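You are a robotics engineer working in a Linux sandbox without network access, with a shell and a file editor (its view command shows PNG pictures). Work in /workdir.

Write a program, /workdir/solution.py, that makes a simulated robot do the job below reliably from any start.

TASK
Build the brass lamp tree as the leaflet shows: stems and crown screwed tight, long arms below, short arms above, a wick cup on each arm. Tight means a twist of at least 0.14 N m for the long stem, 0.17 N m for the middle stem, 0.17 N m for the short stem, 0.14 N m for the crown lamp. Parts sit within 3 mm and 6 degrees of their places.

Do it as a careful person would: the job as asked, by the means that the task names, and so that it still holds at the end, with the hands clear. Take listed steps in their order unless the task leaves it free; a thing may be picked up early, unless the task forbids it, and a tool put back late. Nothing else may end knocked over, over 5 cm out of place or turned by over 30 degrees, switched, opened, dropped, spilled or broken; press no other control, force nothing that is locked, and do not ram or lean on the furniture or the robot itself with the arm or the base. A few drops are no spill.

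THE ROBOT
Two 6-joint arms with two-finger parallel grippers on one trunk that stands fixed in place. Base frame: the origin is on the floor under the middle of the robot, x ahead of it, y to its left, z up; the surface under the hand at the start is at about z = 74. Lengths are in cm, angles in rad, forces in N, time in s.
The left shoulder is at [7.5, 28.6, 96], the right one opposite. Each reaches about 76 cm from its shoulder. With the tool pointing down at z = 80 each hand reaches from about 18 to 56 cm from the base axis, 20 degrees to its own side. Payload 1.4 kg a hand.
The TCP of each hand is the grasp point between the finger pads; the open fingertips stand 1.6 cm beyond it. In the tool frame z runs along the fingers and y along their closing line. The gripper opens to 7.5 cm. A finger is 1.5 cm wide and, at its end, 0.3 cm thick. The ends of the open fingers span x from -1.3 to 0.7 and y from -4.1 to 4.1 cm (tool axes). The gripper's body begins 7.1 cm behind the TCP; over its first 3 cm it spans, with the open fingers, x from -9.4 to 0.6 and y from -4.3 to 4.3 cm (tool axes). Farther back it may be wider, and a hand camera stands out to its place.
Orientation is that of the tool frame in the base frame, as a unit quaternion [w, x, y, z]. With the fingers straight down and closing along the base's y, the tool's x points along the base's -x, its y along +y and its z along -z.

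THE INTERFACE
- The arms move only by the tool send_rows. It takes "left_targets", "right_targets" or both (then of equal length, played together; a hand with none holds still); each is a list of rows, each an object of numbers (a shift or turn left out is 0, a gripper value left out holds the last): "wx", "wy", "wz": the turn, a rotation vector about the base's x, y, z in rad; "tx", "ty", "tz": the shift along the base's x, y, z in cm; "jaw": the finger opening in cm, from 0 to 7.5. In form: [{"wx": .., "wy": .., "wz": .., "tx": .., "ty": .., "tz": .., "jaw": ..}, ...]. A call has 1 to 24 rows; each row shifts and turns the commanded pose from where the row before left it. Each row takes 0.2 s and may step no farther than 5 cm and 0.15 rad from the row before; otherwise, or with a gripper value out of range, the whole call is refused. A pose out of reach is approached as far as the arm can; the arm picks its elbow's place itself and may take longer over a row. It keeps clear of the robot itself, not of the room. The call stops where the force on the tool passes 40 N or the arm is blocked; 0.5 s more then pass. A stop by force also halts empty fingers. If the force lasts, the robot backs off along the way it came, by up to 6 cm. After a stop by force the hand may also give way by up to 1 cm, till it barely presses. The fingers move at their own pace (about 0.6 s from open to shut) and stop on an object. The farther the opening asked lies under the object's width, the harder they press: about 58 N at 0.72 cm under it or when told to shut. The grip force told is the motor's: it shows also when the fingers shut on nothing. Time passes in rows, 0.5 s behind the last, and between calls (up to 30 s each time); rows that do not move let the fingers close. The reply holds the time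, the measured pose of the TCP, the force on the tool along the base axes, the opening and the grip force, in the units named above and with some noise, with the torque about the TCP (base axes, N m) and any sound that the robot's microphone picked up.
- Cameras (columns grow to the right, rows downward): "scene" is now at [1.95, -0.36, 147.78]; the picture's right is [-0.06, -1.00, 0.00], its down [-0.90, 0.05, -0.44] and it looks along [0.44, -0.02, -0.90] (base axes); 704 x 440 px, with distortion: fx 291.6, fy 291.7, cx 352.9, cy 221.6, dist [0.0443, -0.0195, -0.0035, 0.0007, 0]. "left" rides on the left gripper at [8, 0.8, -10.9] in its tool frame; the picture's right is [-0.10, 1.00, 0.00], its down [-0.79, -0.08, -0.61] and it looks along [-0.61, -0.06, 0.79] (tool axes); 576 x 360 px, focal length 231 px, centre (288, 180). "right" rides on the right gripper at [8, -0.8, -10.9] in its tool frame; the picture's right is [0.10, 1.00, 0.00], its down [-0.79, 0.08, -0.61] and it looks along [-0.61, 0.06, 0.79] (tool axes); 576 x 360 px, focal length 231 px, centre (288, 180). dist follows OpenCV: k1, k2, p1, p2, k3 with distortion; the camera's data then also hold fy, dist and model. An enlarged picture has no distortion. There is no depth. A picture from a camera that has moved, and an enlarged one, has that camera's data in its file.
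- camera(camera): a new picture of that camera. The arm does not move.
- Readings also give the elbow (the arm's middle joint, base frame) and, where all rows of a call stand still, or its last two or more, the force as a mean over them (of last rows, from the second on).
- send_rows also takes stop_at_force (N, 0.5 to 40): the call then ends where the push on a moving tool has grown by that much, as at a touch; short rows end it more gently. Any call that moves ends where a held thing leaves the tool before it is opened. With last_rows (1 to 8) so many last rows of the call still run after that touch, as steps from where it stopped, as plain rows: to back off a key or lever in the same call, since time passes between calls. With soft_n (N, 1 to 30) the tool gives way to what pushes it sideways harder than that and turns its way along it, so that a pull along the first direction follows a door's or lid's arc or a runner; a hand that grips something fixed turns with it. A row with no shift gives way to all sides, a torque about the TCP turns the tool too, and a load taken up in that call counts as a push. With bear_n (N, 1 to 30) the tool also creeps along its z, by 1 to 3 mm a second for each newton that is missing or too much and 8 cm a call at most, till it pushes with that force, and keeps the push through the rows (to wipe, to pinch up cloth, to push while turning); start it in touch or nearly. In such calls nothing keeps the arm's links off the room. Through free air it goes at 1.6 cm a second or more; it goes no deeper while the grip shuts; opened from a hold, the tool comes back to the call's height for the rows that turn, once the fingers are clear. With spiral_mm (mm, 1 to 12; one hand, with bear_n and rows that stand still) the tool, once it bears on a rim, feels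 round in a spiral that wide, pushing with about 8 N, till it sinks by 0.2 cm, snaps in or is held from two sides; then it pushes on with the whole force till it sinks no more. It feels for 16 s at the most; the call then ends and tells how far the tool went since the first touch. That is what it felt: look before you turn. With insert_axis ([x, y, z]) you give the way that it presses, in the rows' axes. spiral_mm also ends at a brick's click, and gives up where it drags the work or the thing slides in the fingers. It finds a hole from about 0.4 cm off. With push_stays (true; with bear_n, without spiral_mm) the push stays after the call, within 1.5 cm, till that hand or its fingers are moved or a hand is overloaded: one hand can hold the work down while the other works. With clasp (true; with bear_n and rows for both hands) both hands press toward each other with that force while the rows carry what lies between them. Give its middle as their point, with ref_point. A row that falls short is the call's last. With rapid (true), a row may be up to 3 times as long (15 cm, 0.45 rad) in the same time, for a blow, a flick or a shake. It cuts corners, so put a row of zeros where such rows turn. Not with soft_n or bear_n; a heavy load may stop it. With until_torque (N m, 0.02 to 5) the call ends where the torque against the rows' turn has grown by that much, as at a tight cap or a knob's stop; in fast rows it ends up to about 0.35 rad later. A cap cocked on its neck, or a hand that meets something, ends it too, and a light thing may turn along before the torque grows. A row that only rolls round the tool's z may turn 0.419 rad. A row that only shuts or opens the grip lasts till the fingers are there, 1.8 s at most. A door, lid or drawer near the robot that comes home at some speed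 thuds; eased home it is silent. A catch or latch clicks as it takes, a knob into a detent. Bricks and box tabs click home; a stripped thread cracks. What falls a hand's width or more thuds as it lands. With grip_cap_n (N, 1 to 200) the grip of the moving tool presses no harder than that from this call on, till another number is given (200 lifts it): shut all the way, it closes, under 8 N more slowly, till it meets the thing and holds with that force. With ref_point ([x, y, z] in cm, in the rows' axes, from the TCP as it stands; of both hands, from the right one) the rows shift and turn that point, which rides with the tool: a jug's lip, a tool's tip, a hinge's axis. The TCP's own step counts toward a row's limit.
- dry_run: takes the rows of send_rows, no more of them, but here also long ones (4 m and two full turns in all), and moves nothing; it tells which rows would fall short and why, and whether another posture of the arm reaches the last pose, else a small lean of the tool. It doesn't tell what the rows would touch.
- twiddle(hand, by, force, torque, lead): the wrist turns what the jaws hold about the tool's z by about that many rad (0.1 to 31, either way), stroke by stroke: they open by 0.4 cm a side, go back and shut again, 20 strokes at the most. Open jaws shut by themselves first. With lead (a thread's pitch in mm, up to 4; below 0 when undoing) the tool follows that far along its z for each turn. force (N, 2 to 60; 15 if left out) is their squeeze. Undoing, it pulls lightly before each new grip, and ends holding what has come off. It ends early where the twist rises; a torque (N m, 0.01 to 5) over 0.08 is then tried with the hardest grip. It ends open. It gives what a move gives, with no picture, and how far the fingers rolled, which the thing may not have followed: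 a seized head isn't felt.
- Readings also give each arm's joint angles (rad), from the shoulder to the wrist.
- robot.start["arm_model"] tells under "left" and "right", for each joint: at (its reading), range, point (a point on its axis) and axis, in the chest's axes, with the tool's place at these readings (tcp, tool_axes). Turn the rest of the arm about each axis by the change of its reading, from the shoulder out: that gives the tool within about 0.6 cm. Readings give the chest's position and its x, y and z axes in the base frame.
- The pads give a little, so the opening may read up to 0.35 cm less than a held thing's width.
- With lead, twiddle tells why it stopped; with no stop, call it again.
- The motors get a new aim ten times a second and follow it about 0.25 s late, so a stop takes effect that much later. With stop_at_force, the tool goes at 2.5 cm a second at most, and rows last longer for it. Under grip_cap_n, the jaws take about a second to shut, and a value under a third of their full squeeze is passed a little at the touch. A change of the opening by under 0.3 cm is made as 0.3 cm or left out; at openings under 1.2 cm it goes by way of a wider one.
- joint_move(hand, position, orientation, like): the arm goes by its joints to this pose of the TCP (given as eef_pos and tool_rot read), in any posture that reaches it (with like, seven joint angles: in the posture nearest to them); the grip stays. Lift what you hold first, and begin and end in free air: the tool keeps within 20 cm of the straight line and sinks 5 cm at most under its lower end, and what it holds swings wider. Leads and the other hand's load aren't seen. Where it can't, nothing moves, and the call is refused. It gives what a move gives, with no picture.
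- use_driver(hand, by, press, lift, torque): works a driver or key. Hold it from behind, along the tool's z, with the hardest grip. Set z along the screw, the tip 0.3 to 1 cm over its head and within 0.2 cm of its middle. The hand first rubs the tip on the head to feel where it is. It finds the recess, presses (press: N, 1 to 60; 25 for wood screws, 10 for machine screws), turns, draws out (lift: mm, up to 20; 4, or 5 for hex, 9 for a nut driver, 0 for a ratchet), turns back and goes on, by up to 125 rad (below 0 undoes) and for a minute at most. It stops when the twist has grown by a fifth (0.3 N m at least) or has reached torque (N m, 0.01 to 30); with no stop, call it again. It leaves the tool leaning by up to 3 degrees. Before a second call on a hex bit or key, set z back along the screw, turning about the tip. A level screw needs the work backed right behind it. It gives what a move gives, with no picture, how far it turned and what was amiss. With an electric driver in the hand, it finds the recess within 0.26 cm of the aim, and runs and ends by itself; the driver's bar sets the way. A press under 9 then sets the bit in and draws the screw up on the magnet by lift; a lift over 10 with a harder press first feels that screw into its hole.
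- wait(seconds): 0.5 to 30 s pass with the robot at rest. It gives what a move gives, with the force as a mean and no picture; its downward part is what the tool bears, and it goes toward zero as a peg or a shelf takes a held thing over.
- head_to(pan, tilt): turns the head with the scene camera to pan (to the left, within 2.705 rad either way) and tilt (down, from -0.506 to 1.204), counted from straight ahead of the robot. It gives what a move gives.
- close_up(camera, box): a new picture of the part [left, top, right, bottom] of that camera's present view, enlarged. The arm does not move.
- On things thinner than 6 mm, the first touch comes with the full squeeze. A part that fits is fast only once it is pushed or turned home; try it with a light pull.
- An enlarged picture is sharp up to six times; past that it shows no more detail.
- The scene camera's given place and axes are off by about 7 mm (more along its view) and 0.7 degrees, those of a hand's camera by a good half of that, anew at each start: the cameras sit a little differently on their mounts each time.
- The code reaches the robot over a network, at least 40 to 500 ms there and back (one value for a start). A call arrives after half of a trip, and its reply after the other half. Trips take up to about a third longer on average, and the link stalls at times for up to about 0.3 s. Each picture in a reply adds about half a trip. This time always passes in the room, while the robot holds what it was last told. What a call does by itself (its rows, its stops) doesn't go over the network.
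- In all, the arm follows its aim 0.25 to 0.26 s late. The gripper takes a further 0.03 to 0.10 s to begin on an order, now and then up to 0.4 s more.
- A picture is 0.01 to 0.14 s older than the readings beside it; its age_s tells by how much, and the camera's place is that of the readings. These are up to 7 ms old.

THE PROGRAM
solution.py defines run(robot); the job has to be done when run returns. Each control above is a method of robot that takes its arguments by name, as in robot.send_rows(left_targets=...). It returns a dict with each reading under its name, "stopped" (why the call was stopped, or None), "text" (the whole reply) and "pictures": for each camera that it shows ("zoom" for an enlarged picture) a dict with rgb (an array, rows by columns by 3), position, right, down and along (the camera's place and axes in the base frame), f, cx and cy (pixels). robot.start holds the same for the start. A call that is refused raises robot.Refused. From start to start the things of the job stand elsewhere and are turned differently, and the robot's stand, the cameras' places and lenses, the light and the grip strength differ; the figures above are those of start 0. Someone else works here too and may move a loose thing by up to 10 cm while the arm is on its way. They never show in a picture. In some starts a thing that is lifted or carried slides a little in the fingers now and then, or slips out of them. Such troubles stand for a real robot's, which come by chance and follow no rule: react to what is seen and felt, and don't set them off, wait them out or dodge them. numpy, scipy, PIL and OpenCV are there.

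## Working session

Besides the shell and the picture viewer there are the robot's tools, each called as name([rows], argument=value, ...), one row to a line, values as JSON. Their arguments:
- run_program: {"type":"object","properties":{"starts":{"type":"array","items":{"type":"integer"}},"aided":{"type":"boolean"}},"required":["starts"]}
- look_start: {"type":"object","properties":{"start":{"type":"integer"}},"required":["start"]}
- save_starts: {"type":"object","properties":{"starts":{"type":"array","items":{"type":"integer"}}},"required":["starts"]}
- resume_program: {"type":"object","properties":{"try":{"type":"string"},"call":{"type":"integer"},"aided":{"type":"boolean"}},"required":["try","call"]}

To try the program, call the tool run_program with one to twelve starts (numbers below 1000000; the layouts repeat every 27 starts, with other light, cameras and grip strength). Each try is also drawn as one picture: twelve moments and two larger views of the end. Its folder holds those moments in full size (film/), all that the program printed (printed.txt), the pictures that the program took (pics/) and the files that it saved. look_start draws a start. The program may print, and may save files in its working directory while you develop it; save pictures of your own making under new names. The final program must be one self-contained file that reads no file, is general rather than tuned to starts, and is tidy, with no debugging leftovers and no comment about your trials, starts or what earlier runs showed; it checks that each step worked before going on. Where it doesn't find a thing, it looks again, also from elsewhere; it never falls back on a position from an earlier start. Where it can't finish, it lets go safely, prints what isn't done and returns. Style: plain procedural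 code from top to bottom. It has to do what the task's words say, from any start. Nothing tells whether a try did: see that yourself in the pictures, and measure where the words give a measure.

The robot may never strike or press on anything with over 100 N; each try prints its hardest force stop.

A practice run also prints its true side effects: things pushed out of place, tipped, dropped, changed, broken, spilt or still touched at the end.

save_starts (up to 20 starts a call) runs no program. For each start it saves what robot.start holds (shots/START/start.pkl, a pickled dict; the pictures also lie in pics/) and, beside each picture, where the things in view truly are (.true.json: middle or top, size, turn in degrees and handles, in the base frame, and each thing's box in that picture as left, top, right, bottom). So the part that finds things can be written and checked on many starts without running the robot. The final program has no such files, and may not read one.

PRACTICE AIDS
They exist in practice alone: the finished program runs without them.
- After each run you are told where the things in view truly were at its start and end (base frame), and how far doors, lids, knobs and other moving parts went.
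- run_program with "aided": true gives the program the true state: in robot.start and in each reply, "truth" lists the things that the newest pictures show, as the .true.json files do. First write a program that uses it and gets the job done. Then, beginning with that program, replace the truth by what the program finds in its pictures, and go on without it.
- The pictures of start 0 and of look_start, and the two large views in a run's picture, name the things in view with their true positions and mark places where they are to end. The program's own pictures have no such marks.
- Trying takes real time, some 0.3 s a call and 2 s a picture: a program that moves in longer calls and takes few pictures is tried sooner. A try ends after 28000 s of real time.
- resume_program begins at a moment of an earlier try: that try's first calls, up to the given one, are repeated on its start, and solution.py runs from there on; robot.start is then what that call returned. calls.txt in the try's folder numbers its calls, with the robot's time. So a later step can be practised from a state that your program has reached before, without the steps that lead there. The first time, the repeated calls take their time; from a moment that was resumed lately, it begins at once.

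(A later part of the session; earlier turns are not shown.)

```bash
cd /workdir && cat src/70_plan.py src/75_setup.py
```

```text
# ---------------------------------------------------------------- planning grasps and paths
# A grasp is the tool's pose in a thing's frame. Costs count a further pick and set-down as 1.

STAND_OFF, STROKE_STEP, CARE = 3.8, 0.05, 3
BODY = {"T": np.eye(4), "shape": make_shape([block((-10, 13), (-48, 48), (60, 88), 20), block((13, 18.2), (-48, 48), (60, 89.2), 20),
                                             block((-10, 7), (-10, 10), (60, 160), 20)])}
HOLDS = {"long stem": {6.17: 0.05, 3.2: 0, 8.2: 0.7}, "middle stem": {5.17: 0.05, 2.85: 0, 7.2: 0.7},
         "short stem": {3.37: 0, 4.3: 0.7}, "four-slot hub": {1.2: 0}, "three-slot hub": {1.2: 0},
         "crown": {2.8: 0}, "cup": {2.59: 0}, "foot": {3.75: 0}}
ARM_HOLDS = {"long arm": ((0.7, 0.95), (1.3, 1.15), (1.9, 1.2), (2.6, 1.0), (3.5, 0.45)),
             "short arm": ((0.6, 1.0), (1.2, 1.28), (1.7, 1.1), (2.3, 0.6))}


def grasps_round(holds, shallowest):
    """Poses of the tool that have these holds somewhere on the pads, mostly near the tips."""
    deeper = np.maximum(RANDOM.uniform(-0.3, 0.8, len(holds)), 0)
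    return holds @ shift(RANDOM.uniform(-0.3, 0.3, len(holds)) + 0.4 * deeper, 0, deeper - shallowest)


def sound_grasps(shape, grasps, reach, costs, slack=0.3, thinnest=0.45):
    """Centres grasps on what lies within reach between the pads; nothing wider by slack may lie at their edges.

    The two pads should touch right opposite each other, and well within their faces.
    """
    x, y, z = np.moveaxis(apply(inverse(grasps), surface(shape)).astype(np.float32), -1, 0)
    inside = np.minimum(np.minimum(0.62 - x, 1.55 - z), 0.76 * (x + 1.9 - 0.85 * z))
    heights = np.array([np.where((inside > 0.22) & (abs(y) < reach), side * y, -9) for side in (1, -1)])
    one, two = heights.max(2)
    touched = heights > heights.max(2, keepdims=True) - 0.03
    patches = np.stack([(touched * c).sum(2) / touched.sum(2) for c in (x, z)], -1)
    skew = norm(patches[0] - patches[1]) / np.maximum(one + two, 0.4)
    costs = costs + 3 * np.maximum(skew - 0.05, 0) + 1.5 * np.maximum(0.42 - (touched * inside).max(2).min(0), 0)
    beyond = np.maximum(y - one[:, None], -y - two[:, None])
    grazed = np.any((inside > -0.15) & (beyond > slack) & (beyond < 1.4), 1)
    sound = ~grazed & (one + two > thinnest) & (one + two < 5.9) & (z.min(1) > -6.3) & (skew < 0.6)
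    return (grasps @ shift(0, (one - two) / 2, 0))[sound], (one + two)[sound], costs[sound]


def pin_grasps(kind, count):
    """Slanting grasps of an arm's pin with just a corner of the pads, so that they will do while it lies flat."""
    flips, leans = RANDOM.choice((-1, 1), (2, count)), RANDOM.uniform(0.6, 1.2, count)
    corner = shift(flips[0] * RANDOM.uniform(0.38, 0.5, count), 0, RANDOM.uniform(1.5, 2, count))
    return (shift(ARM_REACH[kind], 0, 0) @ turn(2, flips[1] * np.pi / 2) @ corner @ turn(1, np.pi - flips[0] * leans)
            @ shift(0.55 * flips[0], 0, -1.52))


def edge_grasps(kind, count):
    """Grasps that come at an arm's face and close on its edges."""
    spots, sides = np.split(RANDOM.choice(SHAPES[kind]["solids"][0]["edges"], count)[:, :6], 2, 1)
    along = RANDOM.normal(0, 0.15, count) + np.pi * np.arange(count) - np.arctan2(sides[:, 2], sides[:, 0])
    return grasps_round(pose(at=spots * [1, 0, 1]) @ turn(1, along) @ turn(0, RANDOM.choice((-1, 1), count) * np.pi / 2)
                        @ turn(1, RANDOM.normal(0, 0.35, count)), 1.5)


def grasps_of(kind):
    """Many grasps of a kind, their widths and costs. An arm is held by its faces, or else by its pin or its edges."""
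    shape, count = SHAPES[kind], 400
    if "grasps" not in shape:
        all_round, flips = turn(1, np.linspace(0, 2 * np.pi, count)), turn(2, np.pi * np.arange(count))
        families = [(grasps_round(shift(x, 0, z) @ flips @ all_round, 1.2), 0.3, 0.15 * max(x - 2, 0))
                    for x, z in ARM_HOLDS.get(kind, ())]
        for _ in range(3 * (kind in ARM_HOLDS)):
            pin = shift(ARM_REACH[kind], 0, 1.5) @ turn(2, np.arange(count)) @ turn(1, RANDOM.uniform(1.9, 4.4, count))
            families += [(pin_grasps(kind, count), 0.4, 0.6), (grasps_round(pin, 1.3), 0.4, 0.9)]
            families += [(edge_grasps(kind, count), reach, 0.6, 0.13) for reach in (1.1, 1.2, 1.7, 9)]
        for z, cost in list(HOLDS.get(kind, {}).items()) * 3:
            radius, askew = norm(skin(shape)[abs(skin(shape)[:, 2] - z) < 0.3, :2]).max(), RANDOM.uniform(-0.7, 0.7, count)
            families.append((grasps_round(shift(0, 0, z) @ all_round, 1.2), radius + 0.1, cost))
            if kind != "foot":
                families.append((grasps_round(shift(0, 0, z) @ turn(0, askew) @ all_round, 1.2), radius + 0.5,
                                 cost + 0.1 + abs(askew), 0.3 if "stem" in kind else 0.05, 1.6 * radius))
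        shape["grasps"] = [np.concatenate(column) for column in zip(*(sound_grasps(shape, *f) for f in families))]
    return shape["grasps"]


def grasps_for(thing, count=2500):
    """Some grasps of a thing as it lies, their widths and costs. The fingers had best close along a level line."""
    chosen = RANDOM.integers(len(grasps_of(thing["kind"])[0]), size=count)
    grasps, widths, costs = (column[chosen] for column in grasps_of(thing["kind"]))
    if thing["kind"] in ARM_HOLDS:
        return grasps, widths, costs
    spins = turn(2, np.arange(0, 2 * np.pi, 0.01))
    spins = RANDOM.choice(spins[abs((placed(thing) @ spins)[:, 2, 1]) < RANDOM.uniform(0.2, 0.6, len(spins))], count)
    return spins @ grasps, widths, costs


def obstacles(world, but=None):
    return without(world["boards"] + world["loose"] + world["tree"] + world["fixtures"] + [BODY], but)


def gaps(balls, frames, limit, floor=TABLE):
    """For each set of balls, its least gap to the table and the frames, up to a limit."""
    centres, radii = balls[..., :3].reshape(-1, 3), 1.1 * balls[..., 3].ravel()
    bottoms = centres[:, 2] - radii
    gap = np.minimum(bottoms - floor, limit)
    for frame in frames:
        T, box = placed(frame), frame["shape"]["box"]
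        centre, half = apply(T, box.mean(0)), abs(T[:3, :3]) @ (box[1] - box[0]) / 2 + limit
        i = np.flatnonzero(bottoms < centre[2] + half[2])
        for axis in (1, 0):
            i = i[abs(centres[i, axis] - centre[axis]) < half[axis] + radii[i]]
        if len(i):
            gap[i] = np.minimum(gap[i], shape_distance(frame["shape"], apply(inverse(T), centres[i])) - radii[i])
    return gap.reshape(balls.shape[:-1]).min(-1)


def body_balls(hand, q, jaw):
    return np.concatenate([carry_balls(forward(hand["base"], q), gripper_balls(jaw)), arm_balls(hand["base"], q)], -2)


def backed_off(T, by):
    """The pose of open fingers that have left a tool pose: upward, as far as they can without going sideways."""
    slant = T[..., 2:3, 1]
    return moved(T, by * unit(UP - slant * T[..., :3, 1] - 0.3 * abs(slant) * T[..., :3, 2]))


def reach_costs(hand, T):
    """How awkward it is for the arm to come down to each tool pose; infinite if it can't."""
    q = joints_for(hand["base"], T)
    above_table = np.all(T[:, 2, :3] @ OUTMOST[:, :3].T + T[:, 2, 3:] > TABLE + 1.1 * OUTMOST[:, 3], 1)
    room = joint_room(hand, q) * above_table
    i = np.flatnonzero(room > 0.04)
    for above in (moved(T[i], STAND_OFF * UP), backed_off(T[i], STAND_OFF)):
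        room[i] = np.minimum(room[i], joint_room(hand, joints_for(hand["base"], above)))
    cost = 2 * np.maximum(0.2 - room, 0) + np.interp(q[:, 2], (0.3, 1, 1.3), (4, 0.05, 0)) + 0.2 * (1 + T[:, 2, 2])
    return np.where(room > 0.04, cost + 0.6 * np.maximum(abs(T[:, 2, 1]) - 0.15, 0), np.inf)


def tightness(gap):
    return np.where(gap > 0, 0.1 / (abs(gap) + 0.11) - 0.09, np.inf)


def work_costs(hand, T, widths, frames, costs, enough=60):
    """Adds to costs what it takes to grip or let go at each tool pose, the likeliest first, until enough will do."""
    costs = costs + reach_costs(hand, T)
    order = np.argsort(costs + RANDOM.uniform(0, 0.15, len(T)))[:min(np.isfinite(costs).sum(), 3000)]
    result = np.full(len(T), np.inf)
    for first in range(0, len(order), 150):
        i = order[first:first + 150]
        gap = np.full(len(i), 1.0)
        for back, up in STAND_OFF * np.array([(0, 0), (0.5, 0), (1, 0), (0, 1)]):
            q = joints_for(hand["base"], moved(backed_off(T[i], back), up * UP))
            gap = np.minimum(gap, gaps(body_balls(hand, q, opening_for(widths[i])), frames, 1.0, TABLE - 0.25))
            i, gap = i[gap > 0], gap[gap > 0]
            if not len(i):
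                break
        result[i] = costs[i] + tightness(gap)
        if np.isfinite(result).sum() >= enough:
            break
    return result


def opening_for(width):
    return np.minimum(width + 1.3, WIDE_OPEN)


def roomy_opening(world, hand, T, width):
    """The opening for a width at a tool pose, made wider where the fingers have room."""
    jaws, q = opening_for(width + np.array([1.6, 0.8, 0])), joints_for(hand["base"], np.array([T, backed_off(T, 2)]))
    gap = np.array([[gaps(body_balls(hand, q, jaw), obstacles(world), 0.7, floor).min() for floor in (0, TABLE)] for jaw in jaws])
    return jaws[np.argmax(np.all(gap > gap[-1] - 0.05, 1))]


def ways_to_take(world, hand, thing, care, also=()):
    """The grasps by which a hand can take a thing where it lies, their widths and costs."""
    found = []
    for count in (3000, 15000) + (40000,) * 5:
        grasps, widths, costs = grasps_for(thing, count)
        T = placed(thing) @ grasps
        costs = (1 + care) * costs + RANDOM.uniform(0, thing["troubles"], count) + 0.3 * np.maximum(-T[:, 2, 0], 0)
        costs = work_costs(hand, T, widths, obstacles(world, thing) + list(also), costs, 300)
        found.append([column[np.isfinite(costs)] for column in (grasps, widths, costs)])
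        out_of_reach = norm((middle(thing) - hand["base"][:3, 3])[:2]) > 78
        if sum(len(f[0]) for f in found) > 15 or out_of_reach or count > 3000 and (also or thing["kind"] in ARM_HOLDS):
            break
    return [np.concatenate(column) for column in zip(*found)]


def plan_carry(world, hand, thing, goals, goal_costs=0.0, care=0):
    """The cheapest way for a hand to take a thing to one of the goals; with care, a firm grasp counts for more."""
    frames, (grasps, widths, taking) = obstacles(world, thing), ways_to_take(world, hand, thing, care)
    if not len(grasps) or not len(goals):
        return {"cost": np.inf}
    g, k = np.divmod(RANDOM.permutation(len(grasps) * len(goals))[:20000], len(goals))
    costs = work_costs(hand, goals[k] @ grasps[g], widths[g], frames, taking[g] + np.broadcast_to(goal_costs, len(goals))[k])
    best = np.argmin(costs)
    return {"cost": costs[best], "hand": hand, "thing": thing, "grasp": grasps[g[best]], "width": widths[g[best]],
            "goal": goals[k[best]], "choice": k[best]}


def cheapest(plans):
    return min(plans, key=lambda plan: plan["cost"], default={"cost": np.inf})


def plan_path(world, hand, goal, caution):
    """A short path of the joints to a goal that keeps clear of everything, the wider the more caution, or None."""
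    frames, start = obstacles(world) + [world["hands"][OTHER[hand["side"]]]], hand["q"]
    load = np.zeros((0, 4))
    if hand["held"]:
        points = apply(hand["held"]["T"], skin(hand["held"]["shape"]))
        load = np.insert(points[::len(points) // 50 + 1], 3, 0.1, 1)

    def gaps_at(q):
        return gaps(np.concatenate([body_balls(hand, q, hand["jaw"]), carry_balls(forward(hand["base"], q), load)], 1), frames, 3)

    def gaps_needed(q):
        from_ends = norm(forward(hand["base"], q)[:, None, :3, 3] - T[:, :3, 3])
        return np.minimum((end_gaps + 0.2 * caution * from_ends).min(1), 0.6 + 2 * caution)

    ends = np.array([start, goal])
    T, end_gaps = forward(hand["base"], ends), gaps_at(ends)
    end_gaps = np.minimum(end_gaps, (0.4 + 0.4 * caution) * end_gaps) - 0.1
    count = int(25 / caution)
    offsets = np.vstack([[4 * UP, 10 * UP], RANDOM.normal((0, 0, 4), (6, 6, 4), (count, 3))])
    beside = [joints_for(hand["base"], moved(T, offset)) for offset in offsets]
    raised = [ends - [0, up, -inward, 0, 0, 0] for up, inward in ((0.12, 0), (0.3, 0), (0.5, 0.2), (0.7, 0.1), (0.2, -0.4))]
    mixed = np.clip(RANDOM.uniform(0, 1, (3 * count, 1)) + RANDOM.normal(0, 0.25, (3 * count, 6)), 0, 1)
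    mixed = start + mixed * (goal - start) + RANDOM.normal(0, 0.12, mixed.shape)
    mixed -= RANDOM.uniform(0, 1, mixed.shape) ** 2 * [0, 0.8, 0.3, 0, 0, 0]
    nodes = np.vstack([*beside, *raised, mixed])
    over_table = forward(hand["base"], nodes)[:, 0, 3] > world["table"][:, 0].min() + 3
    nodes = nodes[(joint_room(hand, nodes) > 0.02) & (over_table | (hand["held"] is None) | (caution < 1))]
    nodes = np.vstack([ends, nodes[gaps_at(nodes) > gaps_needed(nodes) + 0.2]])
    lengths = cdist(nodes * [2, 2, 1.5, 1, 1, 0.7], nodes * [2, 2, 1.5, 1, 1, 0.7]) + 0.25
    checked = set()
    for _ in range(8 * count):
        before, route = dijkstra(lengths, indices=0, return_predecessors=True)[1], [1]
        if before[1] < 0:
            return None
        while route[0]:
            route.insert(0, before[route[0]])
        for a, b in [edge for edge in zip(route, route[1:]) if edge not in checked]:
            q = np.linspace(nodes[a], nodes[b], int(abs(nodes[b] - nodes[a]).max() / 0.04) + 3)
            if np.any(gaps_at(q) < gaps_needed(q)):
                lengths[a, b] = lengths[b, a] = 0
                lengths[:, [a, b]] *= 1.1
                break
            checked.add((a, b))
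        else:
            return list(nodes[route[1:]])
    return None


def rests_of(kind):
    return [turn(1, pitch) @ turn(0, roll) for roll, pitch in np.radians(RESTS[kind])]


def free_spots(world, frames, room):
    """Points of the table, at random, that lie so far from its edge and from the frames."""
    spots = np.c_[RANDOM.uniform((20, -52), (60, 50), (2000, 2)), np.full(2000, TABLE + 1)]
    edge = np.array([cv2.pointPolygonTest(world["table"], spot[:2].tolist(), True) for spot in spots])
    gap = np.min([shape_distance(f["shape"], apply(inverse(placed(f)), spots)) for f in frames], 0)
    return spots[(gap > room) & (edge > room)]


def spare_places(world, thing, attitude):
    """Poses on the table, well away from the tree's site, in which a thing could be set down in that attitude."""
    shape = thing["shape"]
    spots = free_spots(world, obstacles(world, thing), shape["radius"] + 2)
    x, y, _ = spots[norm(spots[:, :2] - world["site"]) > 16][:200].T
    check(len(x), "no room on the table for the " + thing["kind"])
    offset = np.r_[apply(attitude, shape["middle"])[:2], apply(attitude, skin(shape))[:, 2].min()]
    return shift(x, y, TABLE) @ turn(2, RANDOM.uniform(0, 2 * np.pi, len(x))) @ moved(attitude, -offset)


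def plan_move(world, thing, grasps, widths, costs, also=()):
    """The best set-down of a thing that the builder is to take next by one of these grasps, at these costs."""
    builder, goals, later = world["builder"], [], []
    for rest in rests_of(thing["kind"]):
        places = spare_places(world, thing, rest)
        k, g = RANDOM.integers(len(places), size=20000), RANDOM.integers(len(grasps), size=20000)
        taking = work_costs(builder, places[k] @ grasps[g], widths[g], obstacles(world, thing) + list(also), costs[g], 600)
        goals.append(places)
        later.append(RANDOM.uniform(6, 7, len(places)) - 2 * places[:, 2, 2])
        np.minimum.at(later[-1], k, taking)
    goals = np.vstack(goals)
    later = 1 + np.concatenate(later) + 0.02 * abs(norm((goals - builder["base"])[:, :2, 3]) - 38)
    later += 30 * oddness(dict(thing, T=goals))
    return cheapest(plan_carry(world, hand, thing, goals, later) for hand in world["hands"].values())


def plan_stroke(hand, part):
    """The longest run of tool poses by which a hand, from above, can turn a part clockwise."""
    grip = apply(placed(part), (0, 0, next(iter(HOLDS[part["kind"]]))))
    x, y, _ = grip - hand["base"][:3, 3]
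    angles, best = np.arctan2(y, x) + np.arange(2.3, -2.3, -STROKE_STEP), []
    for lean in (0, 0.1, 0.2, 0.3):
        T = shift(*grip) @ turn(2, angles) @ turn(1, np.pi - lean) @ shift(0, 0, -0.4)
        able = joint_room(hand, joints_for(hand["base"], moved(T, 0.5 * UP))) > 0.07
        run = max(np.split(np.arange(len(T)), np.flatnonzero(~able)), key=len)[1:]
        best = T[run] if len(run) > len(best) + 4 else best
    check(len(best) > 20, "the hand can't turn the " + part["kind"])
    return best


# ---------------------------------------------------------------- getting about

def travel(world, hand, q, jaw=None):
    """Takes an arm to these joint angles round everything in its way; the other arm makes room if need be."""
    jaw = hand["jaw"] if jaw is None else jaw
    if abs(q - hand["q"]).max() < 0.05 and abs(jaw - hand["jaw"]) < 0.3:
        return
    other, path = world["hands"][OTHER[hand["side"]]], None
    if gaps(body_balls(hand, q, jaw), [other], 6, floor=0) > 5:
        path = plan_path(world, hand, q, 1)
    if not path and abs(q - PARKED[hand["side"]]).max() > 0:
        travel(world, other, PARKED[other["side"]])
    for caution in (1, 0.6, 0.3, 0.15):
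        path = path or plan_path(world, hand, q, caution)
        if not path: say('NOPATH', caution)  # DEV
    check(path, "no free way for the " + hand["side"] + " arm")
    hand.update(bias=hand["bias"] / 3, friction=hand["friction"] / 2)
    follow(hand, path, free=False, after=[jaw] if abs(jaw - hand["jaw"]) > 0.3 else [])
    restate_aim(hand)


def travel_to(world, hand, T, jaw=None):
    travel(world, hand, joints_for(hand["base"], T), jaw)


def viewpoint(world, hand, target, distance, steepness, heading=None, needed=True):
    """Joint angles at which a hand's camera looks at a point from about that far, that steeply and that way."""
    count = 4000
    headings = RANDOM.uniform(0, 2 * np.pi, count)
    farther, steeper, rolls = RANDOM.normal(0, 0.25, (3, count)) * [[0.6], [1], [3]]
    cameras = (shift(*target) @ turn(2, headings - np.pi / 2) @ turn(0, -np.pi / 2 - steepness - steeper)
               @ shift(0, 0, -distance * (1 + abs(farther))) @ turn(2, rolls) @ turn(0, -0.25))
    q = joints_for(hand["base"], cameras @ inverse(hand["camera"]["T"]))
    costs = abs(farther) + abs(steeper) + 0.1 * abs(rolls) + (0 if heading is None else 0.5 * abs(wrap(headings - heading)))
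    q = q[np.argsort(costs)]
    q = q[joint_room(hand, q) > 0.06][:200]
    q = q[gaps(body_balls(hand, q, WIDE_OPEN), obstacles(world), 4) > 3] if len(q) else q
    check(len(q) or not needed, "the " + hand["side"] + " camera can't get a view")
    return q[0] if len(q) else None


def calibrate(world, view):
    """Lets each hand's camera look at the table from several sides, to learn the errors of the arms and cameras."""
    things = np.array([middle(thing) for thing in world["boards"] + world["loose"]])
    sightings = {side: [] for side in SIDE}
    for side, hand in world["hands"].items():
        for roll, out, across, height in ((0, 36, 20, 96), (1.2, 42, 26, 88), (0, 48, 2, 88), (-1.2, 34, 8, 90), (0, 30, 34, 88),
                                          (0.6, 38, 12, 92), (-0.6, 40, 20, 90), (0, 34, 0, 94)):
            at = RANDOM.normal([out, across * SIDE[side], height], (1, 1, 0))
            target = things[np.argsort(norm(things - at - [8, 0, 0]))[:5]].mean(0)
            at[1] = np.clip(at[1], target[1] - 14, target[1] + 14)
            T = shift(*at) @ turn(2, roll * SIDE[side]) @ turn(1, np.pi)
            lean = rotvec(swing((T @ hand["camera"]["T"])[:3, 2], target - (T @ hand["camera"]["T"])[:3, 3]))
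            q = joints_for(hand["base"], nudged(T, np.r_[0, 0, 0, 0.5 * lean - [0, 0.01 * (out - 25), 0]]))
            if len(sightings[side]) < 5 and joint_room(hand, q) > 0.03:
                travel(world, hand, q)
                sightings[side] += filter(None, [sighting(world, hand)])
                learn_errors(hand, [(t["read"], t["T"], t["covariance"]) for t in sightings[side]])
        travel(world, hand, PARKED[side])
        check(len(sightings[side]) >= 2, "the " + side + " camera does not see the parts")
    adjust_all(world, view, sightings["left"] + sightings["right"])
    for side, hand in world["hands"].items():
        learn_errors(hand, [(t["read"], t["T"], t["covariance"]) for t in sightings[side]])


def get_ready(world):
    """Parks the arms, and gets to know the table and the robot's own errors."""
    for side, hand in world["hands"].items():
        if "table" in world:
            travel(world, hand, PARKED[side])
        else:
            follow(hand, [PARKED[side]], free=False, before=[WIDE_OPEN])
            find_mount(world, hand)
    world["robot"].head_to(pan=0, tilt=1.0)
    lens = world["robot"].camera(camera="scene")["pictures"]["scene"]
    axes = Rotation.from_matrix(np.c_[lens["right"], lens["down"], lens["along"]]).as_matrix()
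    world.update(scene={"T": pose(axes, lens["position"]), "name": "scene", "lens": lens}, loose=[])
    view = first_survey(world)
    note_table(world, view)
    calibrate(world, view)
    note_table(world, view)
```

```bash
cd /workdir && cat src/65_look.py src/30_shapes.py; cat tools/off.py tools/tr.sh tools/lg.sh exp/dog.py
```

```text
# ---------------------------------------------------------------- looking
# The world holds the robot, its hands, the scene camera, the boards, the loose things and the tree.

# How far a thing may lie from where it is believed to be: the spreads of its shift and of its turn.
GRIP_PLAY = (0.13, 0.05, 0.13), (0.025, 0.05, 0.025)
TABLE_PLAY = (0.3, 0.3, 0.11), (0.025, 0.025, 0.1)
FOOT_PLAY = (0.1, 0.1, 0.01), (1e-4, 1e-4, 0.01)
SEAT_PLAY = {"four-slot hub": (0.01, (0.001, 0.001, 0.05)), "three-slot hub": (0.01, (0.001, 0.001, 0.05)),
             "long arm": (0.02, 0.015), "short arm": (0.02, 0.015)}
SLIPS = (1, 0.2), (0, 0.2), (2, 0.2), (1, 0.42), (0, 0.45), (2, 0.45), (1, 0.65), (1, 0.9)
FINE = 0.15, 0.08, 0.04, 0.025


def frames_in(world):
    hands = list(world["hands"].values())
    return world["boards"] + world["loose"] + world["tree"] + hands + [h["held"] for h in hands if h["held"]]


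def pixels_in(camera, points):
    """Where points of the room lie in a camera's whole picture."""
    lens = camera["lens"]
    local = apply(inverse(placed(camera)), points)
    flat = local[..., :2] / np.maximum(local[..., 2:], 0.1)
    square = np.minimum(norm(flat)[..., None] ** 2, 2)
    k1, k2 = lens["dist"][:2] if lens.get("dist") is not None else (0, 0)
    return lens["f"] * flat * (1 + k1 * square + k2 * square ** 2) + [lens["cx"], lens["cy"]]


def picture_size(camera):
    return np.array(camera["lens"]["rgb"].shape[1::-1])


def enlarged(world, camera, corner, size):
    corner = np.clip(corner, 0, picture_size(camera) - size)
    return world["robot"].close_up(camera=camera["name"], box=np.r_[corner, corner + size].tolist())["pictures"]["zoom"]


def view_of(world, camera, points, border=0.6):
    """An enlarged view that holds these points of the room, with a border in cm."""
    whole = picture_size(camera)
    pixels = np.clip(pixels_in(camera, points), 0, whole)
    spare = border * camera["lens"]["f"] / norm(points - placed(camera)[:3, 3]).min()
    size = whole * np.clip(np.max((np.ptp(pixels, axis=0) + 2 * spare) / whole), 1 / 6, 1)
    return make_view(enlarged(world, camera, (pixels.min(0) + pixels.max(0) - size) / 2, size), camera)


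def whole_view(world, camera):
    return make_view(world["robot"].camera(camera=camera["name"])["pictures"][camera["name"]], camera)


def overview(world):
    """One fine view of the whole table from the scene camera."""
    camera = world["scene"]
    pixels = pixels_in(camera, np.array([(x, y, TABLE) for x in (17, 86) for y in (-66, 57)]))
    pixels, size = np.clip(pixels, 0, picture_size(camera)), picture_size(camera) / 4.4
    columns, lines = (np.linspace(low, high - side, int((high - low - side) / (0.88 * side)) + 2)
                      for low, high, side in zip(pixels.min(0), pixels.max(0), size))
    return make_view(stitched([enlarged(world, camera, (u, v), size) for v in lines for u in columns]), camera)


def still_view(world, camera, points, border=0.6):
    """An enlarged view whose camera stays where it is now."""
    return view_of(world, dict(camera, T=placed(camera), parent=None), points, border)


def points_of(frame):
    return apply(placed(frame), skin(frame["shape"]))


def match(shares, counts):
    """The share of all fitted contours that met an edge."""
    return shares @ counts / max(counts.sum(), 40)


def missing_kinds(world):
    present = [frame.get("kind") for frame in frames_in(world)]
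    return [kind for kind, count in KIT.items() if present.count(kind) < count]


def take_in(world, found):
    """Adds found things to the loose ones, the surest first, as far as the kit lacks them and their places are free."""
    for thing in sorted(found, key=lambda t: -t["quality"]):
        shared = [np.mean(shape_distance(other["shape"], apply(inverse(placed(other)), points_of(thing))) < 0.5)
                  for other in world["loose"] + world["tree"]]
        if thing["kind"] in missing_kinds(world) and max(shared, default=0) < 0.45:
            world["loose"].append(thing)


def leaflet_frame(edge):
    """A slab that leans back from the leaflet's lower edge."""
    along = (edge[1] - edge[0]) * np.sign(edge[1, 1] - edge[0, 1])
    half = norm(along) / 2 + 0.5
    return {"T": shift(*edge.mean(0)) @ turn(2, np.arctan2(-along[0], along[1])),
            "shape": make_shape([plate([(0, 0), (20, 0), (20, 30), (12, 30)], -half, half, 5)])}


def first_survey(world):
    """Finds the table, the leaflet, the boards and the parts. Returns the view that showed them."""
    view = overview(world)
    small = shrunk(view, view["f"] / 640)
    _, wood, cloth, paper = materials(small["rgb"])
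    region = find_table(small, cloth, paper)[2]
    world["boards"] = find_boards(view, small, wood & region)
    take_in(world, find_parts(view, small, region, list(KIT), world["boards"], [])[0])
    return view


def note_table(world, view):
    small = shrunk(view, view["f"] / 640)
    world["table"], edge, _ = find_table(small, *materials(small["rgb"])[2:])
    world["fixtures"] = [] if edge is None else [leaflet_frame(edge)]


def sighting(world, hand):
    """The tool's true pose as its camera sees it among the things on the table, with the pairs that show it."""
    view = whole_view(world, dict(hand["camera"]))
    tool = view["camera"]["parent"] = {"T": hand["T"], "shape": hand["shape"], "read": hand["q"] - hand["offset"]}
    eye = placed(view["camera"])
    seen = [f for f in world["boards"] + world["loose"]
            if in_picture(view, project(view, middle(f))[0]) and norm(middle(f) - eye[:3, 3]) < 50]
    if len(seen) < 3:
        return None
    tool["pairs"], tries = [(view, frame) for frame in seen], []
    depth = np.median([project(view, middle(frame))[1] for frame in seen])
    for roll in (0, -0.07, 0.07):
        rolled = eye @ turn(2, roll)
        tool["T"] = rolled @ inverse(hand["camera"]["T"])
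        slide = likely_shifts(view, seen, [tool], 0.16 * depth, 1)[0]
        aimed = pose(swing(rolled[:3, 2] * depth + 0.7 * slide, rolled[:3, 2]) @ rolled[:3, :3], rolled[:3, 3])
        tool["T"] = aimed @ inverse(hand["camera"]["T"])
        shares, counts, covariance = fit(tool["pairs"], [belief(tool, 1, 0.05)], [tool], (0.9, 0.5, 0.3, 0.15, 0.06))
        tries.append((match(shares, counts), tool["T"], covariance))
        if tries[-1][0] > 0.66:
            break
    share, tool["T"], tool["covariance"] = max(tries, key=lambda t: t[0])
    return tool if share > 0.52 else None


def adjust_all(world, view, tools):
    """Fits the scene camera, the things and the tools' poses to all their views together."""
    things = world["boards"] + world["loose"]
    beliefs = [belief(world["scene"], 0.5, 0.01)] + [belief(tool, 1, 0.05) for tool in tools]
    for thing in things:
        lifted = thing["kind"] in KIT and near_board(middle(thing), world["boards"], 4)
        tilt = 0.05 if lifted else 0.02 if thing["T"][2, 2] < 0.999 else 0.001
        beliefs.append(belief(thing, [2, 2, 0.3 if lifted else 0.01 + tilt], [tilt, tilt, 0.1]))
    pairs = [(view, thing) for thing in things] + [pair for tool in tools for pair in tool["pairs"]]
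    fit(pairs, beliefs, things, (0.15, 0.08, 0.04))


def find_mount(world, hand):
    """Measures how a hand's camera sits, from the outlines of the open fingers."""
    camera, fingers = hand["camera"], {"T": np.eye(4), "parent": hand, "shape": finger_outlines()}
    views = [whole_view(world, camera), make_view(enlarged(world, camera, (178, 110), np.array([220, 138])), camera)]
    given, tries = belief(camera, 0.4, 0.005), []
    for slide in likely_shifts(views[1], [fingers], [], 1.0):
        for depth in (-0.6, 0, 0.6):
            camera["T"] = moved(given[1], -slide @ hand["T"][:3, :3]) @ shift(0, 0, depth)
            shares, _, _ = fit([(view, fingers) for view in views], [given], spreads=(0.2, 0.15, 0.1, 0.05, 0.03))
            tries.append((shares.mean(), camera["T"]))
    share, best = max(tries, key=lambda t: t[0])
    camera["T"] = best if share > 0.7 else given[1]
    return share > 0.7


def refit(view, frames, free, shift_sigma, turn_sigma, others, reach=1.0):
    """Fits one free frame so that the frames lie on a view's edges, searching farther if need be."""
    pairs, given = [(view, frame) for frame in frames], belief(free, shift_sigma, turn_sigma)
    sense = -1 if any(free is link for link in lineage(view["camera"])) else 1
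    axes = np.eye(3) if free.get("parent") is None else placed(free["parent"])[:3, :3]
    best = (0, given[1])
    for slide in likely_shifts(view, frames, others, reach) + [np.zeros(3)]:
        free["T"] = moved(given[1], sense * slide @ axes)
        shares, counts, _ = fit(pairs, [given], others, FINE)
        best = max(best, (match(shares, counts), free["T"]), key=lambda b: b[0])
        if best[0] > 0.68:
            break
    free["T"] = best[1] if best[0] > 0.35 else given[1]
    return best[0]


def likely_poses(views, hand, thing, others):
    """Poses in which to look for a thing: as believed, shifted onto edges and, if held, turned between the fingers."""
    given, axes = thing["T"], np.eye(3) if thing["parent"] is None else placed(thing["parent"])[:3, :3]
    turns = [turn(axis, sense * angle) for axis, angle in SLIPS for sense in (1, -1) if thing is hand["held"]]
    yield given
    for slip in [np.eye(4)] + turns:
        for view in views:
            start = thing["T"] = shift(0, 0, 1) @ slip @ shift(0, 0, -1) @ given
            for slide in likely_shifts(view, [thing], others, 1.0, 1 + (len(views) == 1)):
                yield moved(start, slide @ axes)


def refit_thing(views, hand, thing, play, others):
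    """Fits a thing to views, the nearer to its believed pose the better. Tells how well it suits them."""
    given, best, points = thing["T"], (0, thing["T"]), skin(thing["shape"])
    for start in likely_poses(views, hand, thing, others):
        thing["T"] = start
        shares, counts, _ = fit([(view, thing) for view in views], [belief(thing, *play)], others, FINE)
        change = norm(apply(thing["T"], points) - apply(given, points)).mean()
        TRIED.append((match(shares, counts), change))  # DEV
        best = max(best, (match(shares, counts) - 0.08 * min(change, 1), thing["T"]), key=lambda b: b[0])
        if best[0] > 0.68:
            break
    thing["T"] = best[1] if best[0] > 0.4 else given
    return best[0]


def look_at(world, hand, thing):
    """Whether the hand's camera shows a thing about where it is believed to be; notes just where."""
    view = view_of(world, hand["camera"], points_of(thing), 1.0)
    return refit_thing([view], hand, thing, GRIP_PLAY if thing is hand["held"] else TABLE_PLAY, frames_in(world)) > 0.46


def watch(world, hand, thing, play, part):
    """Measures from all three cameras how a thing lies to the seat of a part. Tells whether it was seen."""
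    others, support = frames_in(world), part["parent"]
    seat = (placed(support) @ part["seat"])[:3, 3]
    points = np.vstack([points_of(thing), seat + 3 * np.eye(3), seat - 3 * np.eye(3)])
    near = [p for p in without(world["tree"], thing) if norm(middle(p) - seat) < p["shape"]["radius"] + 5]
    views = [view_of(world, hand["camera"], points)]
    beliefs = [belief(hand, 0.15, 0.003), belief(world["tree"][0], *FOOT_PLAY)]
    beliefs += [belief(link, *SEAT_PLAY[link["kind"]]) for link in lineage(support) if link["kind"] in SEAT_PLAY]
    refit(views[0], near, hand, 0.2, 0.003, others, 0.8)
    for camera in (world["scene"], world["hands"][OTHER[hand["side"]]]["camera"]):
        pixel = pixels_in(camera, seat)
        if np.all((pixel > 10) & (pixel < picture_size(camera) - 10)):
            view = still_view(world, camera, points)
            given = belief(view["camera"], 0.2, 0.002)
            if any(refit(view, frames, view["camera"], 0.2, 0.002, others, 0.8) > 0.45 for frames in (near, near + [thing])):
                views.append(view)
                beliefs.append(given)
    refit_thing(views, hand, thing, play, others)
    pairs = [(view, frame) for frame in [thing] + near for view in views]
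    shares, counts, _ = fit(pairs, beliefs + [belief(thing, *play)], others, FINE)
    say('  watch', len(views), '%.2f' % match(shares, counts), shares[:len(views)].round(2), counts[:len(views)])  # DEV
    for view in views: snap(view, near + [thing], others, 'w')  # DEV
    hand["base"] = hand["T"] @ inverse(forward(np.eye(4), hand["q"]))
    return match(shares[:len(views)], counts[:len(views)]) > 0.48


# ---------------------------------------------------------------- the kit, in cm

def turned(*profile):
    return make_shape([lathe([(0, profile[0][1]), *profile, (0, profile[-1][1])])])


def slot_marks(T, length=0.49, width=0.275):
    """The edges of a slot's mouth round the origin of T, in a face that looks along its z."""
    corners = apply(T, [(-length, -width, 0), (length, -width, 0), (length, width, 0), (-length, width, 0)])
    return [edge_rows(corner + fractions(norm(side), 0.1)[:, None] * side, unit(side), T[:3, 2],
                      np.cross(T[:3, 2], unit(side))) for corner, side in zip(corners, np.roll(corners, -1, 0) - corners)]


def hub_shape(radius, slots, bore=0.425):
    """A disc with a bore and with slots that run right through it."""
    mouths = [turn(2, 2 * np.pi * k / slots) @ shift(SLOT_RADIUS, 0, 0) @ face
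              for k in range(slots) for face in (shift(0, 0, HUB_HEIGHT), turn(0, np.pi))]
    return make_shape([lathe([(bore, 0), (radius, 0), (radius, HUB_HEIGHT), (bore, HUB_HEIGHT)])],
                      [mark for mouth in mouths for mark in slot_marks(mouth)])


def arm_shape(reach, under, over, half=0.25, tab=0.46, deep=1.72, disc=0.85, pin=0.295, top=1.85):
    """A flat S with a tab that points down under the origin, and a pin that points up at x = reach."""
    def curve(points):
        run = np.r_[0, np.cumsum(norm(np.diff(points, axis=0)))]
        return CubicSpline(run, points)(np.linspace(0, run[-1], int(reach * 4)))

    root = [(-tab, 0.9), (-tab, 0.17 - deep), (0.12 - tab, -deep), (tab - 0.12, -deep), (tab, 0.17 - deep), (tab, 0),
            (under[0][0], 0)]
    holder = [(0, disc - 0.45), (0.42, disc - 0.45), (0.75, disc - 0.22), (0.75, disc), (pin, disc), (pin, top - 0.1),
              (pin - 0.1, top), (0, top)]
    return make_shape([plate([*root, *curve(under), *curve(over)], -half, half), lathe(holder, (reach, 0, 0), 0.1)])


def rack_shape(pitch=4.2):
    marks = [m for k in range(-3, 4) for m in slot_marks(shift(4.5 - RAIL / 2, k * pitch, 3.2), 0.5, 0.3)]
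    return make_shape([plate([(-4.5, 0), (4.5, 0), (4.5, 3.2), (4.5 - RAIL, 3.2), (4.5 - RAIL, BOARD), (-4.5, BOARD)],
                             -14, 14, 0.3)], marks)


def peg_board_shape(pitch=5.5, peg=0.32):
    pegs = [lathe([(0, BOARD), (peg, BOARD), (peg, 2), (0, 2)], (0, k * pitch, 0)) for k in (-1, 0, 1)]
    return make_shape([block((-3, 3), (-8.5, 8.5), (0, BOARD), 0.3), *pegs])


KIT = {"foot": 1, "long stem": 1, "middle stem": 1, "short stem": 1, "four-slot hub": 1, "three-slot hub": 1,
       "long arm": 4, "short arm": 3, "crown": 1, "cup": 7}
WEIGHTS = {"foot": 12, "long stem": 2.0, "middle stem": 1.5, "short stem": 1.0, "four-slot hub": 2.5, "three-slot hub": 2.2,
           "long arm": 0.4, "short arm": 0.3, "crown": 1.0, "cup": 0.3}
TWISTS = {"long stem": 0.14, "middle stem": 0.17, "short stem": 0.17, "crown": 0.14}
ARM_REACH = {"long arm": 7.4, "short arm": 4.6}
SLOTS = {"four-slot hub": 4, "three-slot hub": 3}
SLOT_RADIUS, HUB_HEIGHT, TAB, STUD, HOLDER = 1.7, 1.8, 1.72, 0.98, 0.85
RAIL, BOARD = 1.75, 0.8
RAIL_SHAPE = make_shape([block((4.5 - RAIL, 4.5), (-14, 14), (0, 3.2))])
SHAPES = {
    "foot": turned((5.8, 0), (6, 0.22), (6, 0.8), (5.55, 1.2), (4.3, 1.7), (2.0, 2.7), (1.29, 3.27), (1.29, 3.8),
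                   (0.37, 3.8), (0.37, 4.63), (0.28, 4.77)),
    "long stem": turned((1.04, 0), (1.04, 0.33), (0.87, 0.67), (0.88, 1.7), (1.38, 2.56), (1.39, 3.3), (1.35, 3.88),
                        (0.78, 5.5), (1.08, 5.93), (1.08, 6.4), (0.38, 6.4), (0.38, 9.03), (0.29, 9.17)),
    "middle stem": turned((1.04, 0), (1.04, 0.33), (0.87, 0.67), (0.87, 1.65), (1.16, 2.35), (1.18, 2.84), (1.16, 3.33),
                          (0.78, 4.5), (1.08, 4.93), (1.08, 5.4), (0.38, 5.4), (0.38, 8.03), (0.29, 8.17)),
    "short stem": turned((1.04, 0), (1.04, 0.33), (0.87, 0.67), (0.87, 1.37), (0.97, 2.3), (0.78, 2.7), (1.08, 3.13),
                         (1.08, 3.6), (0.38, 3.6), (0.38, 4.43), (0.29, 4.57)),
    "four-slot hub": hub_shape(2.7, 4),
    "three-slot hub": hub_shape(2.5, 3),
    "long arm": arm_shape(7.4, [(0.73, 0.48), (1.27, 0.72), (1.92, 0.78), (2.8, 0.41), (3.87, -0.37), (4.8, -0.95),
                                (5.64, -1.17), (6.54, -0.99), (7.33, -0.44), (7.85, 0.13)],
                          [(6.98, 0.46), (6.43, -0.06), (5.59, -0.29), (4.53, 0.21), (3.42, 1.04), (2.5, 1.52),
                           (1.75, 1.66), (0.79, 1.47), (-0.09, 0.93)]),
    "short arm": arm_shape(4.6, [(0.72, 0.56), (0.94, 0.75), (1.21, 0.86), (1.61, 0.68), (2.23, 0.1), (2.95, -0.56),
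                                 (3.7, -0.79), (4.36, -0.59), (5.03, 0.13)],
                           [(4.26, 0.47), (3.99, 0.18), (3.7, 0.05), (3.2, 0.32), (2.53, 1.0), (1.81, 1.56),
                            (1.15, 1.7), (0.45, 1.44), (-0.09, 0.91)]),
    "crown": turned((1.05, 0), (1.05, 0.47), (0.89, 1.25), (2.14, 1.64), (2.8, 2.8), (2.61, 2.8), (2.3, 2.25),
                    (1.85, 1.95), (0.45, 1.84), (0.45, 3.3), (0.77, 3.82), (0.29, 4.41), (0.39, 4.71), (0.03, 5.55)),
    "cup": turned((1.02, 0), (1.02, 0.23), (0.69, 0.56), (0.69, 1.15), (1.4, 1.41), (1.95, 2.59), (1.8, 2.59),
                  (1.39, 1.8), (0.5, 1.8), (0.5, 2.1), (0.13, 2.51), (0.07, 2.98)),
    "rack": rack_shape(),
    "peg board": peg_board_shape(),
}

# The ways each kind may lie on a table, as degrees about its own x and then its own y.
RESTS = {"foot": [(0, 0)], "long stem": [(0, 96), (0, 0)], "middle stem": [(0, 92), (0, 0)],
         "short stem": [(0, 88), (0, 0)], "four-slot hub": [(0, 0), (0, 90)], "three-slot hub": [(0, 0), (0, 90)],
         "long arm": [(0, 6), (90, -4), (-90, -4)], "short arm": [(0, 15), (90, -6), (-90, -6)],
         "crown": [(0, 0), (0, 57), (0, 135)], "cup": [(0, 0), (0, 68), (0, 174)], "rack": [(0, 0)],
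         "peg board": [(0, 0)]}


def make_thing(kind, T):
    return {"kind": kind, "shape": SHAPES[kind], "T": T, "parent": None, "troubles": 0}


def lamp_tree():
    """The parts of the whole tree in the leaflet's order, each at its seat on the part that bears it."""
    parts = []

    def add(kind, parent, seat):
        parts.append(dict(make_thing(kind, seat), parent=parent, seat=seat, done=False, lost=False))
        return parts[-1]

    foot = add("foot", None, np.eye(4))
    long_stem = add("long stem", foot, shift(0, 0, 3.8))
    lower_hub = add("four-slot hub", long_stem, shift(0, 0, 6.4))
    middle_stem = add("middle stem", long_stem, shift(0, 0, 6.4 + HUB_HEIGHT))
    upper_hub = add("three-slot hub", middle_stem, shift(0, 0, 5.4))
    short_stem = add("short stem", middle_stem, shift(0, 0, 5.4 + HUB_HEIGHT))
    arms = [add(kind, hub, turn(2, 2 * np.pi * k / KIT[kind]) @ shift(SLOT_RADIUS, 0, HUB_HEIGHT))
            for kind, hub in (("long arm", lower_hub), ("short arm", upper_hub)) for k in range(KIT[kind])]
    add("crown", short_stem, shift(0, 0, 3.6))
    for arm in arms:
        add("cup", arm, shift(ARM_REACH[arm["kind"]], 0, HOLDER))
    return parts


# offline helpers: exec(open('tools/off.py').read())
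import pickle,sys,os,time,json,glob
os.makedirs('/tmp/dry',exist_ok=True);os.chdir('/tmp/dry')
exec(compile(''.join(open(f).read() for f in sorted(glob.glob('/workdir/src/[0-9]*.py'))+['/workdir/exp/dog.py','/workdir/exp/log.py','/workdir/exp/dbg.py']),'all','exec'))
sys.path.insert(0,'/workdir/tools');from plot import grid
OUT=sys.stdout
def rundir(r): return sorted(glob.glob('/workdir/runs/'+r))[-1] if glob.glob('/workdir/runs/'+r) else sorted(glob.glob('/workdir/runs/'+r+'*'))[-1]
def load(r,name):
    w=restore(None,rundir(r)+'/'+name+'.pkl');w['tree room']['shape']=TREE_ROOM;return w
def pic(r,n):
    calls=[int(l.split()[0]) for l in open(rundir(r)+'/calls.txt') if l.split()[-1] in('close_up','camera')];fs=sorted(glob.glob(rundir(r)+'/pics/*.png'),key=lambda f:int(os.path.basename(f).split('_')[0]))
    f=fs[calls.index(n)-len(calls)];p=json.load(open(f[:-3]+'json'));p['rgb']=cv2.imread(f)[...,::-1].copy();return p
def hand_at(w,r,side,n,jaw=None):
    m=[m for m in pickle.load(open(rundir(r)+'/moves.pkl','rb')) if m['side']==side and m['n']<=n][-1];h=w['hands'][side]
    h['q']=m['q'];h['T']=forward(h['base'],h['q']);h['jaw']=jaw or h['jaw']
    h['shape']=ball_shape(np.vstack([gripper_balls(h['jaw']),carry_balls(inverse(h['T']),arm_balls(h['base'],h['q']))]));return h
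# bash tools/tr.sh RUN [before] : log before each trouble, repeated refits folded
export HIDE='CREEP\|SAVED\|refit cam\|refit foot\|  home\|FOOT\|HUB\|arms\|closer\|SURVEY\|refit left\|refit right\|stroke 0 8' W=${W:-110}
bash /workdir/tools/lg.sh $1 ${3:-0} ${4:-99999} | awk '/refit/{if($1==p){next}; p=$1} {print}' | grep -B${2:-6} TROUBLE | sed 's/^\[\([0-9]*\) [0-9]*s\]/\1/'
# bash tools/lg.sh RUN [from to] : short log
awk -v a=${2:-0} -v b=${3:-99999} '{n=substr($1,2)+0} (n>=a&&n<=b)||$1!~/^\[/' /workdir/runs/$1*/log.txt | grep -v "${HIDE:-  refit\|  home\|  watch\|CREEP\|stroke 0 8\|SAVED}" | sed 's/tcp \[[^]]*\] //; s/ M \[[^]]*\]//; s/  */ /g; s/np.float64//g; s/array//g' | cut -c1-${W:-200}
import signal, faulthandler
class TimeUp(BaseException): pass
def watchdog(seconds):
    def ring(*a): raise TimeUp()
    try: faulthandler.dump_traceback_later(seconds+90,exit=True,file=open('hang.txt','w'))
    except Exception as e: print('no faulthandler',e)
    try: signal.signal(signal.SIGALRM,ring);signal.alarm(seconds)
    except Exception as e: print('no alarm',e)
```

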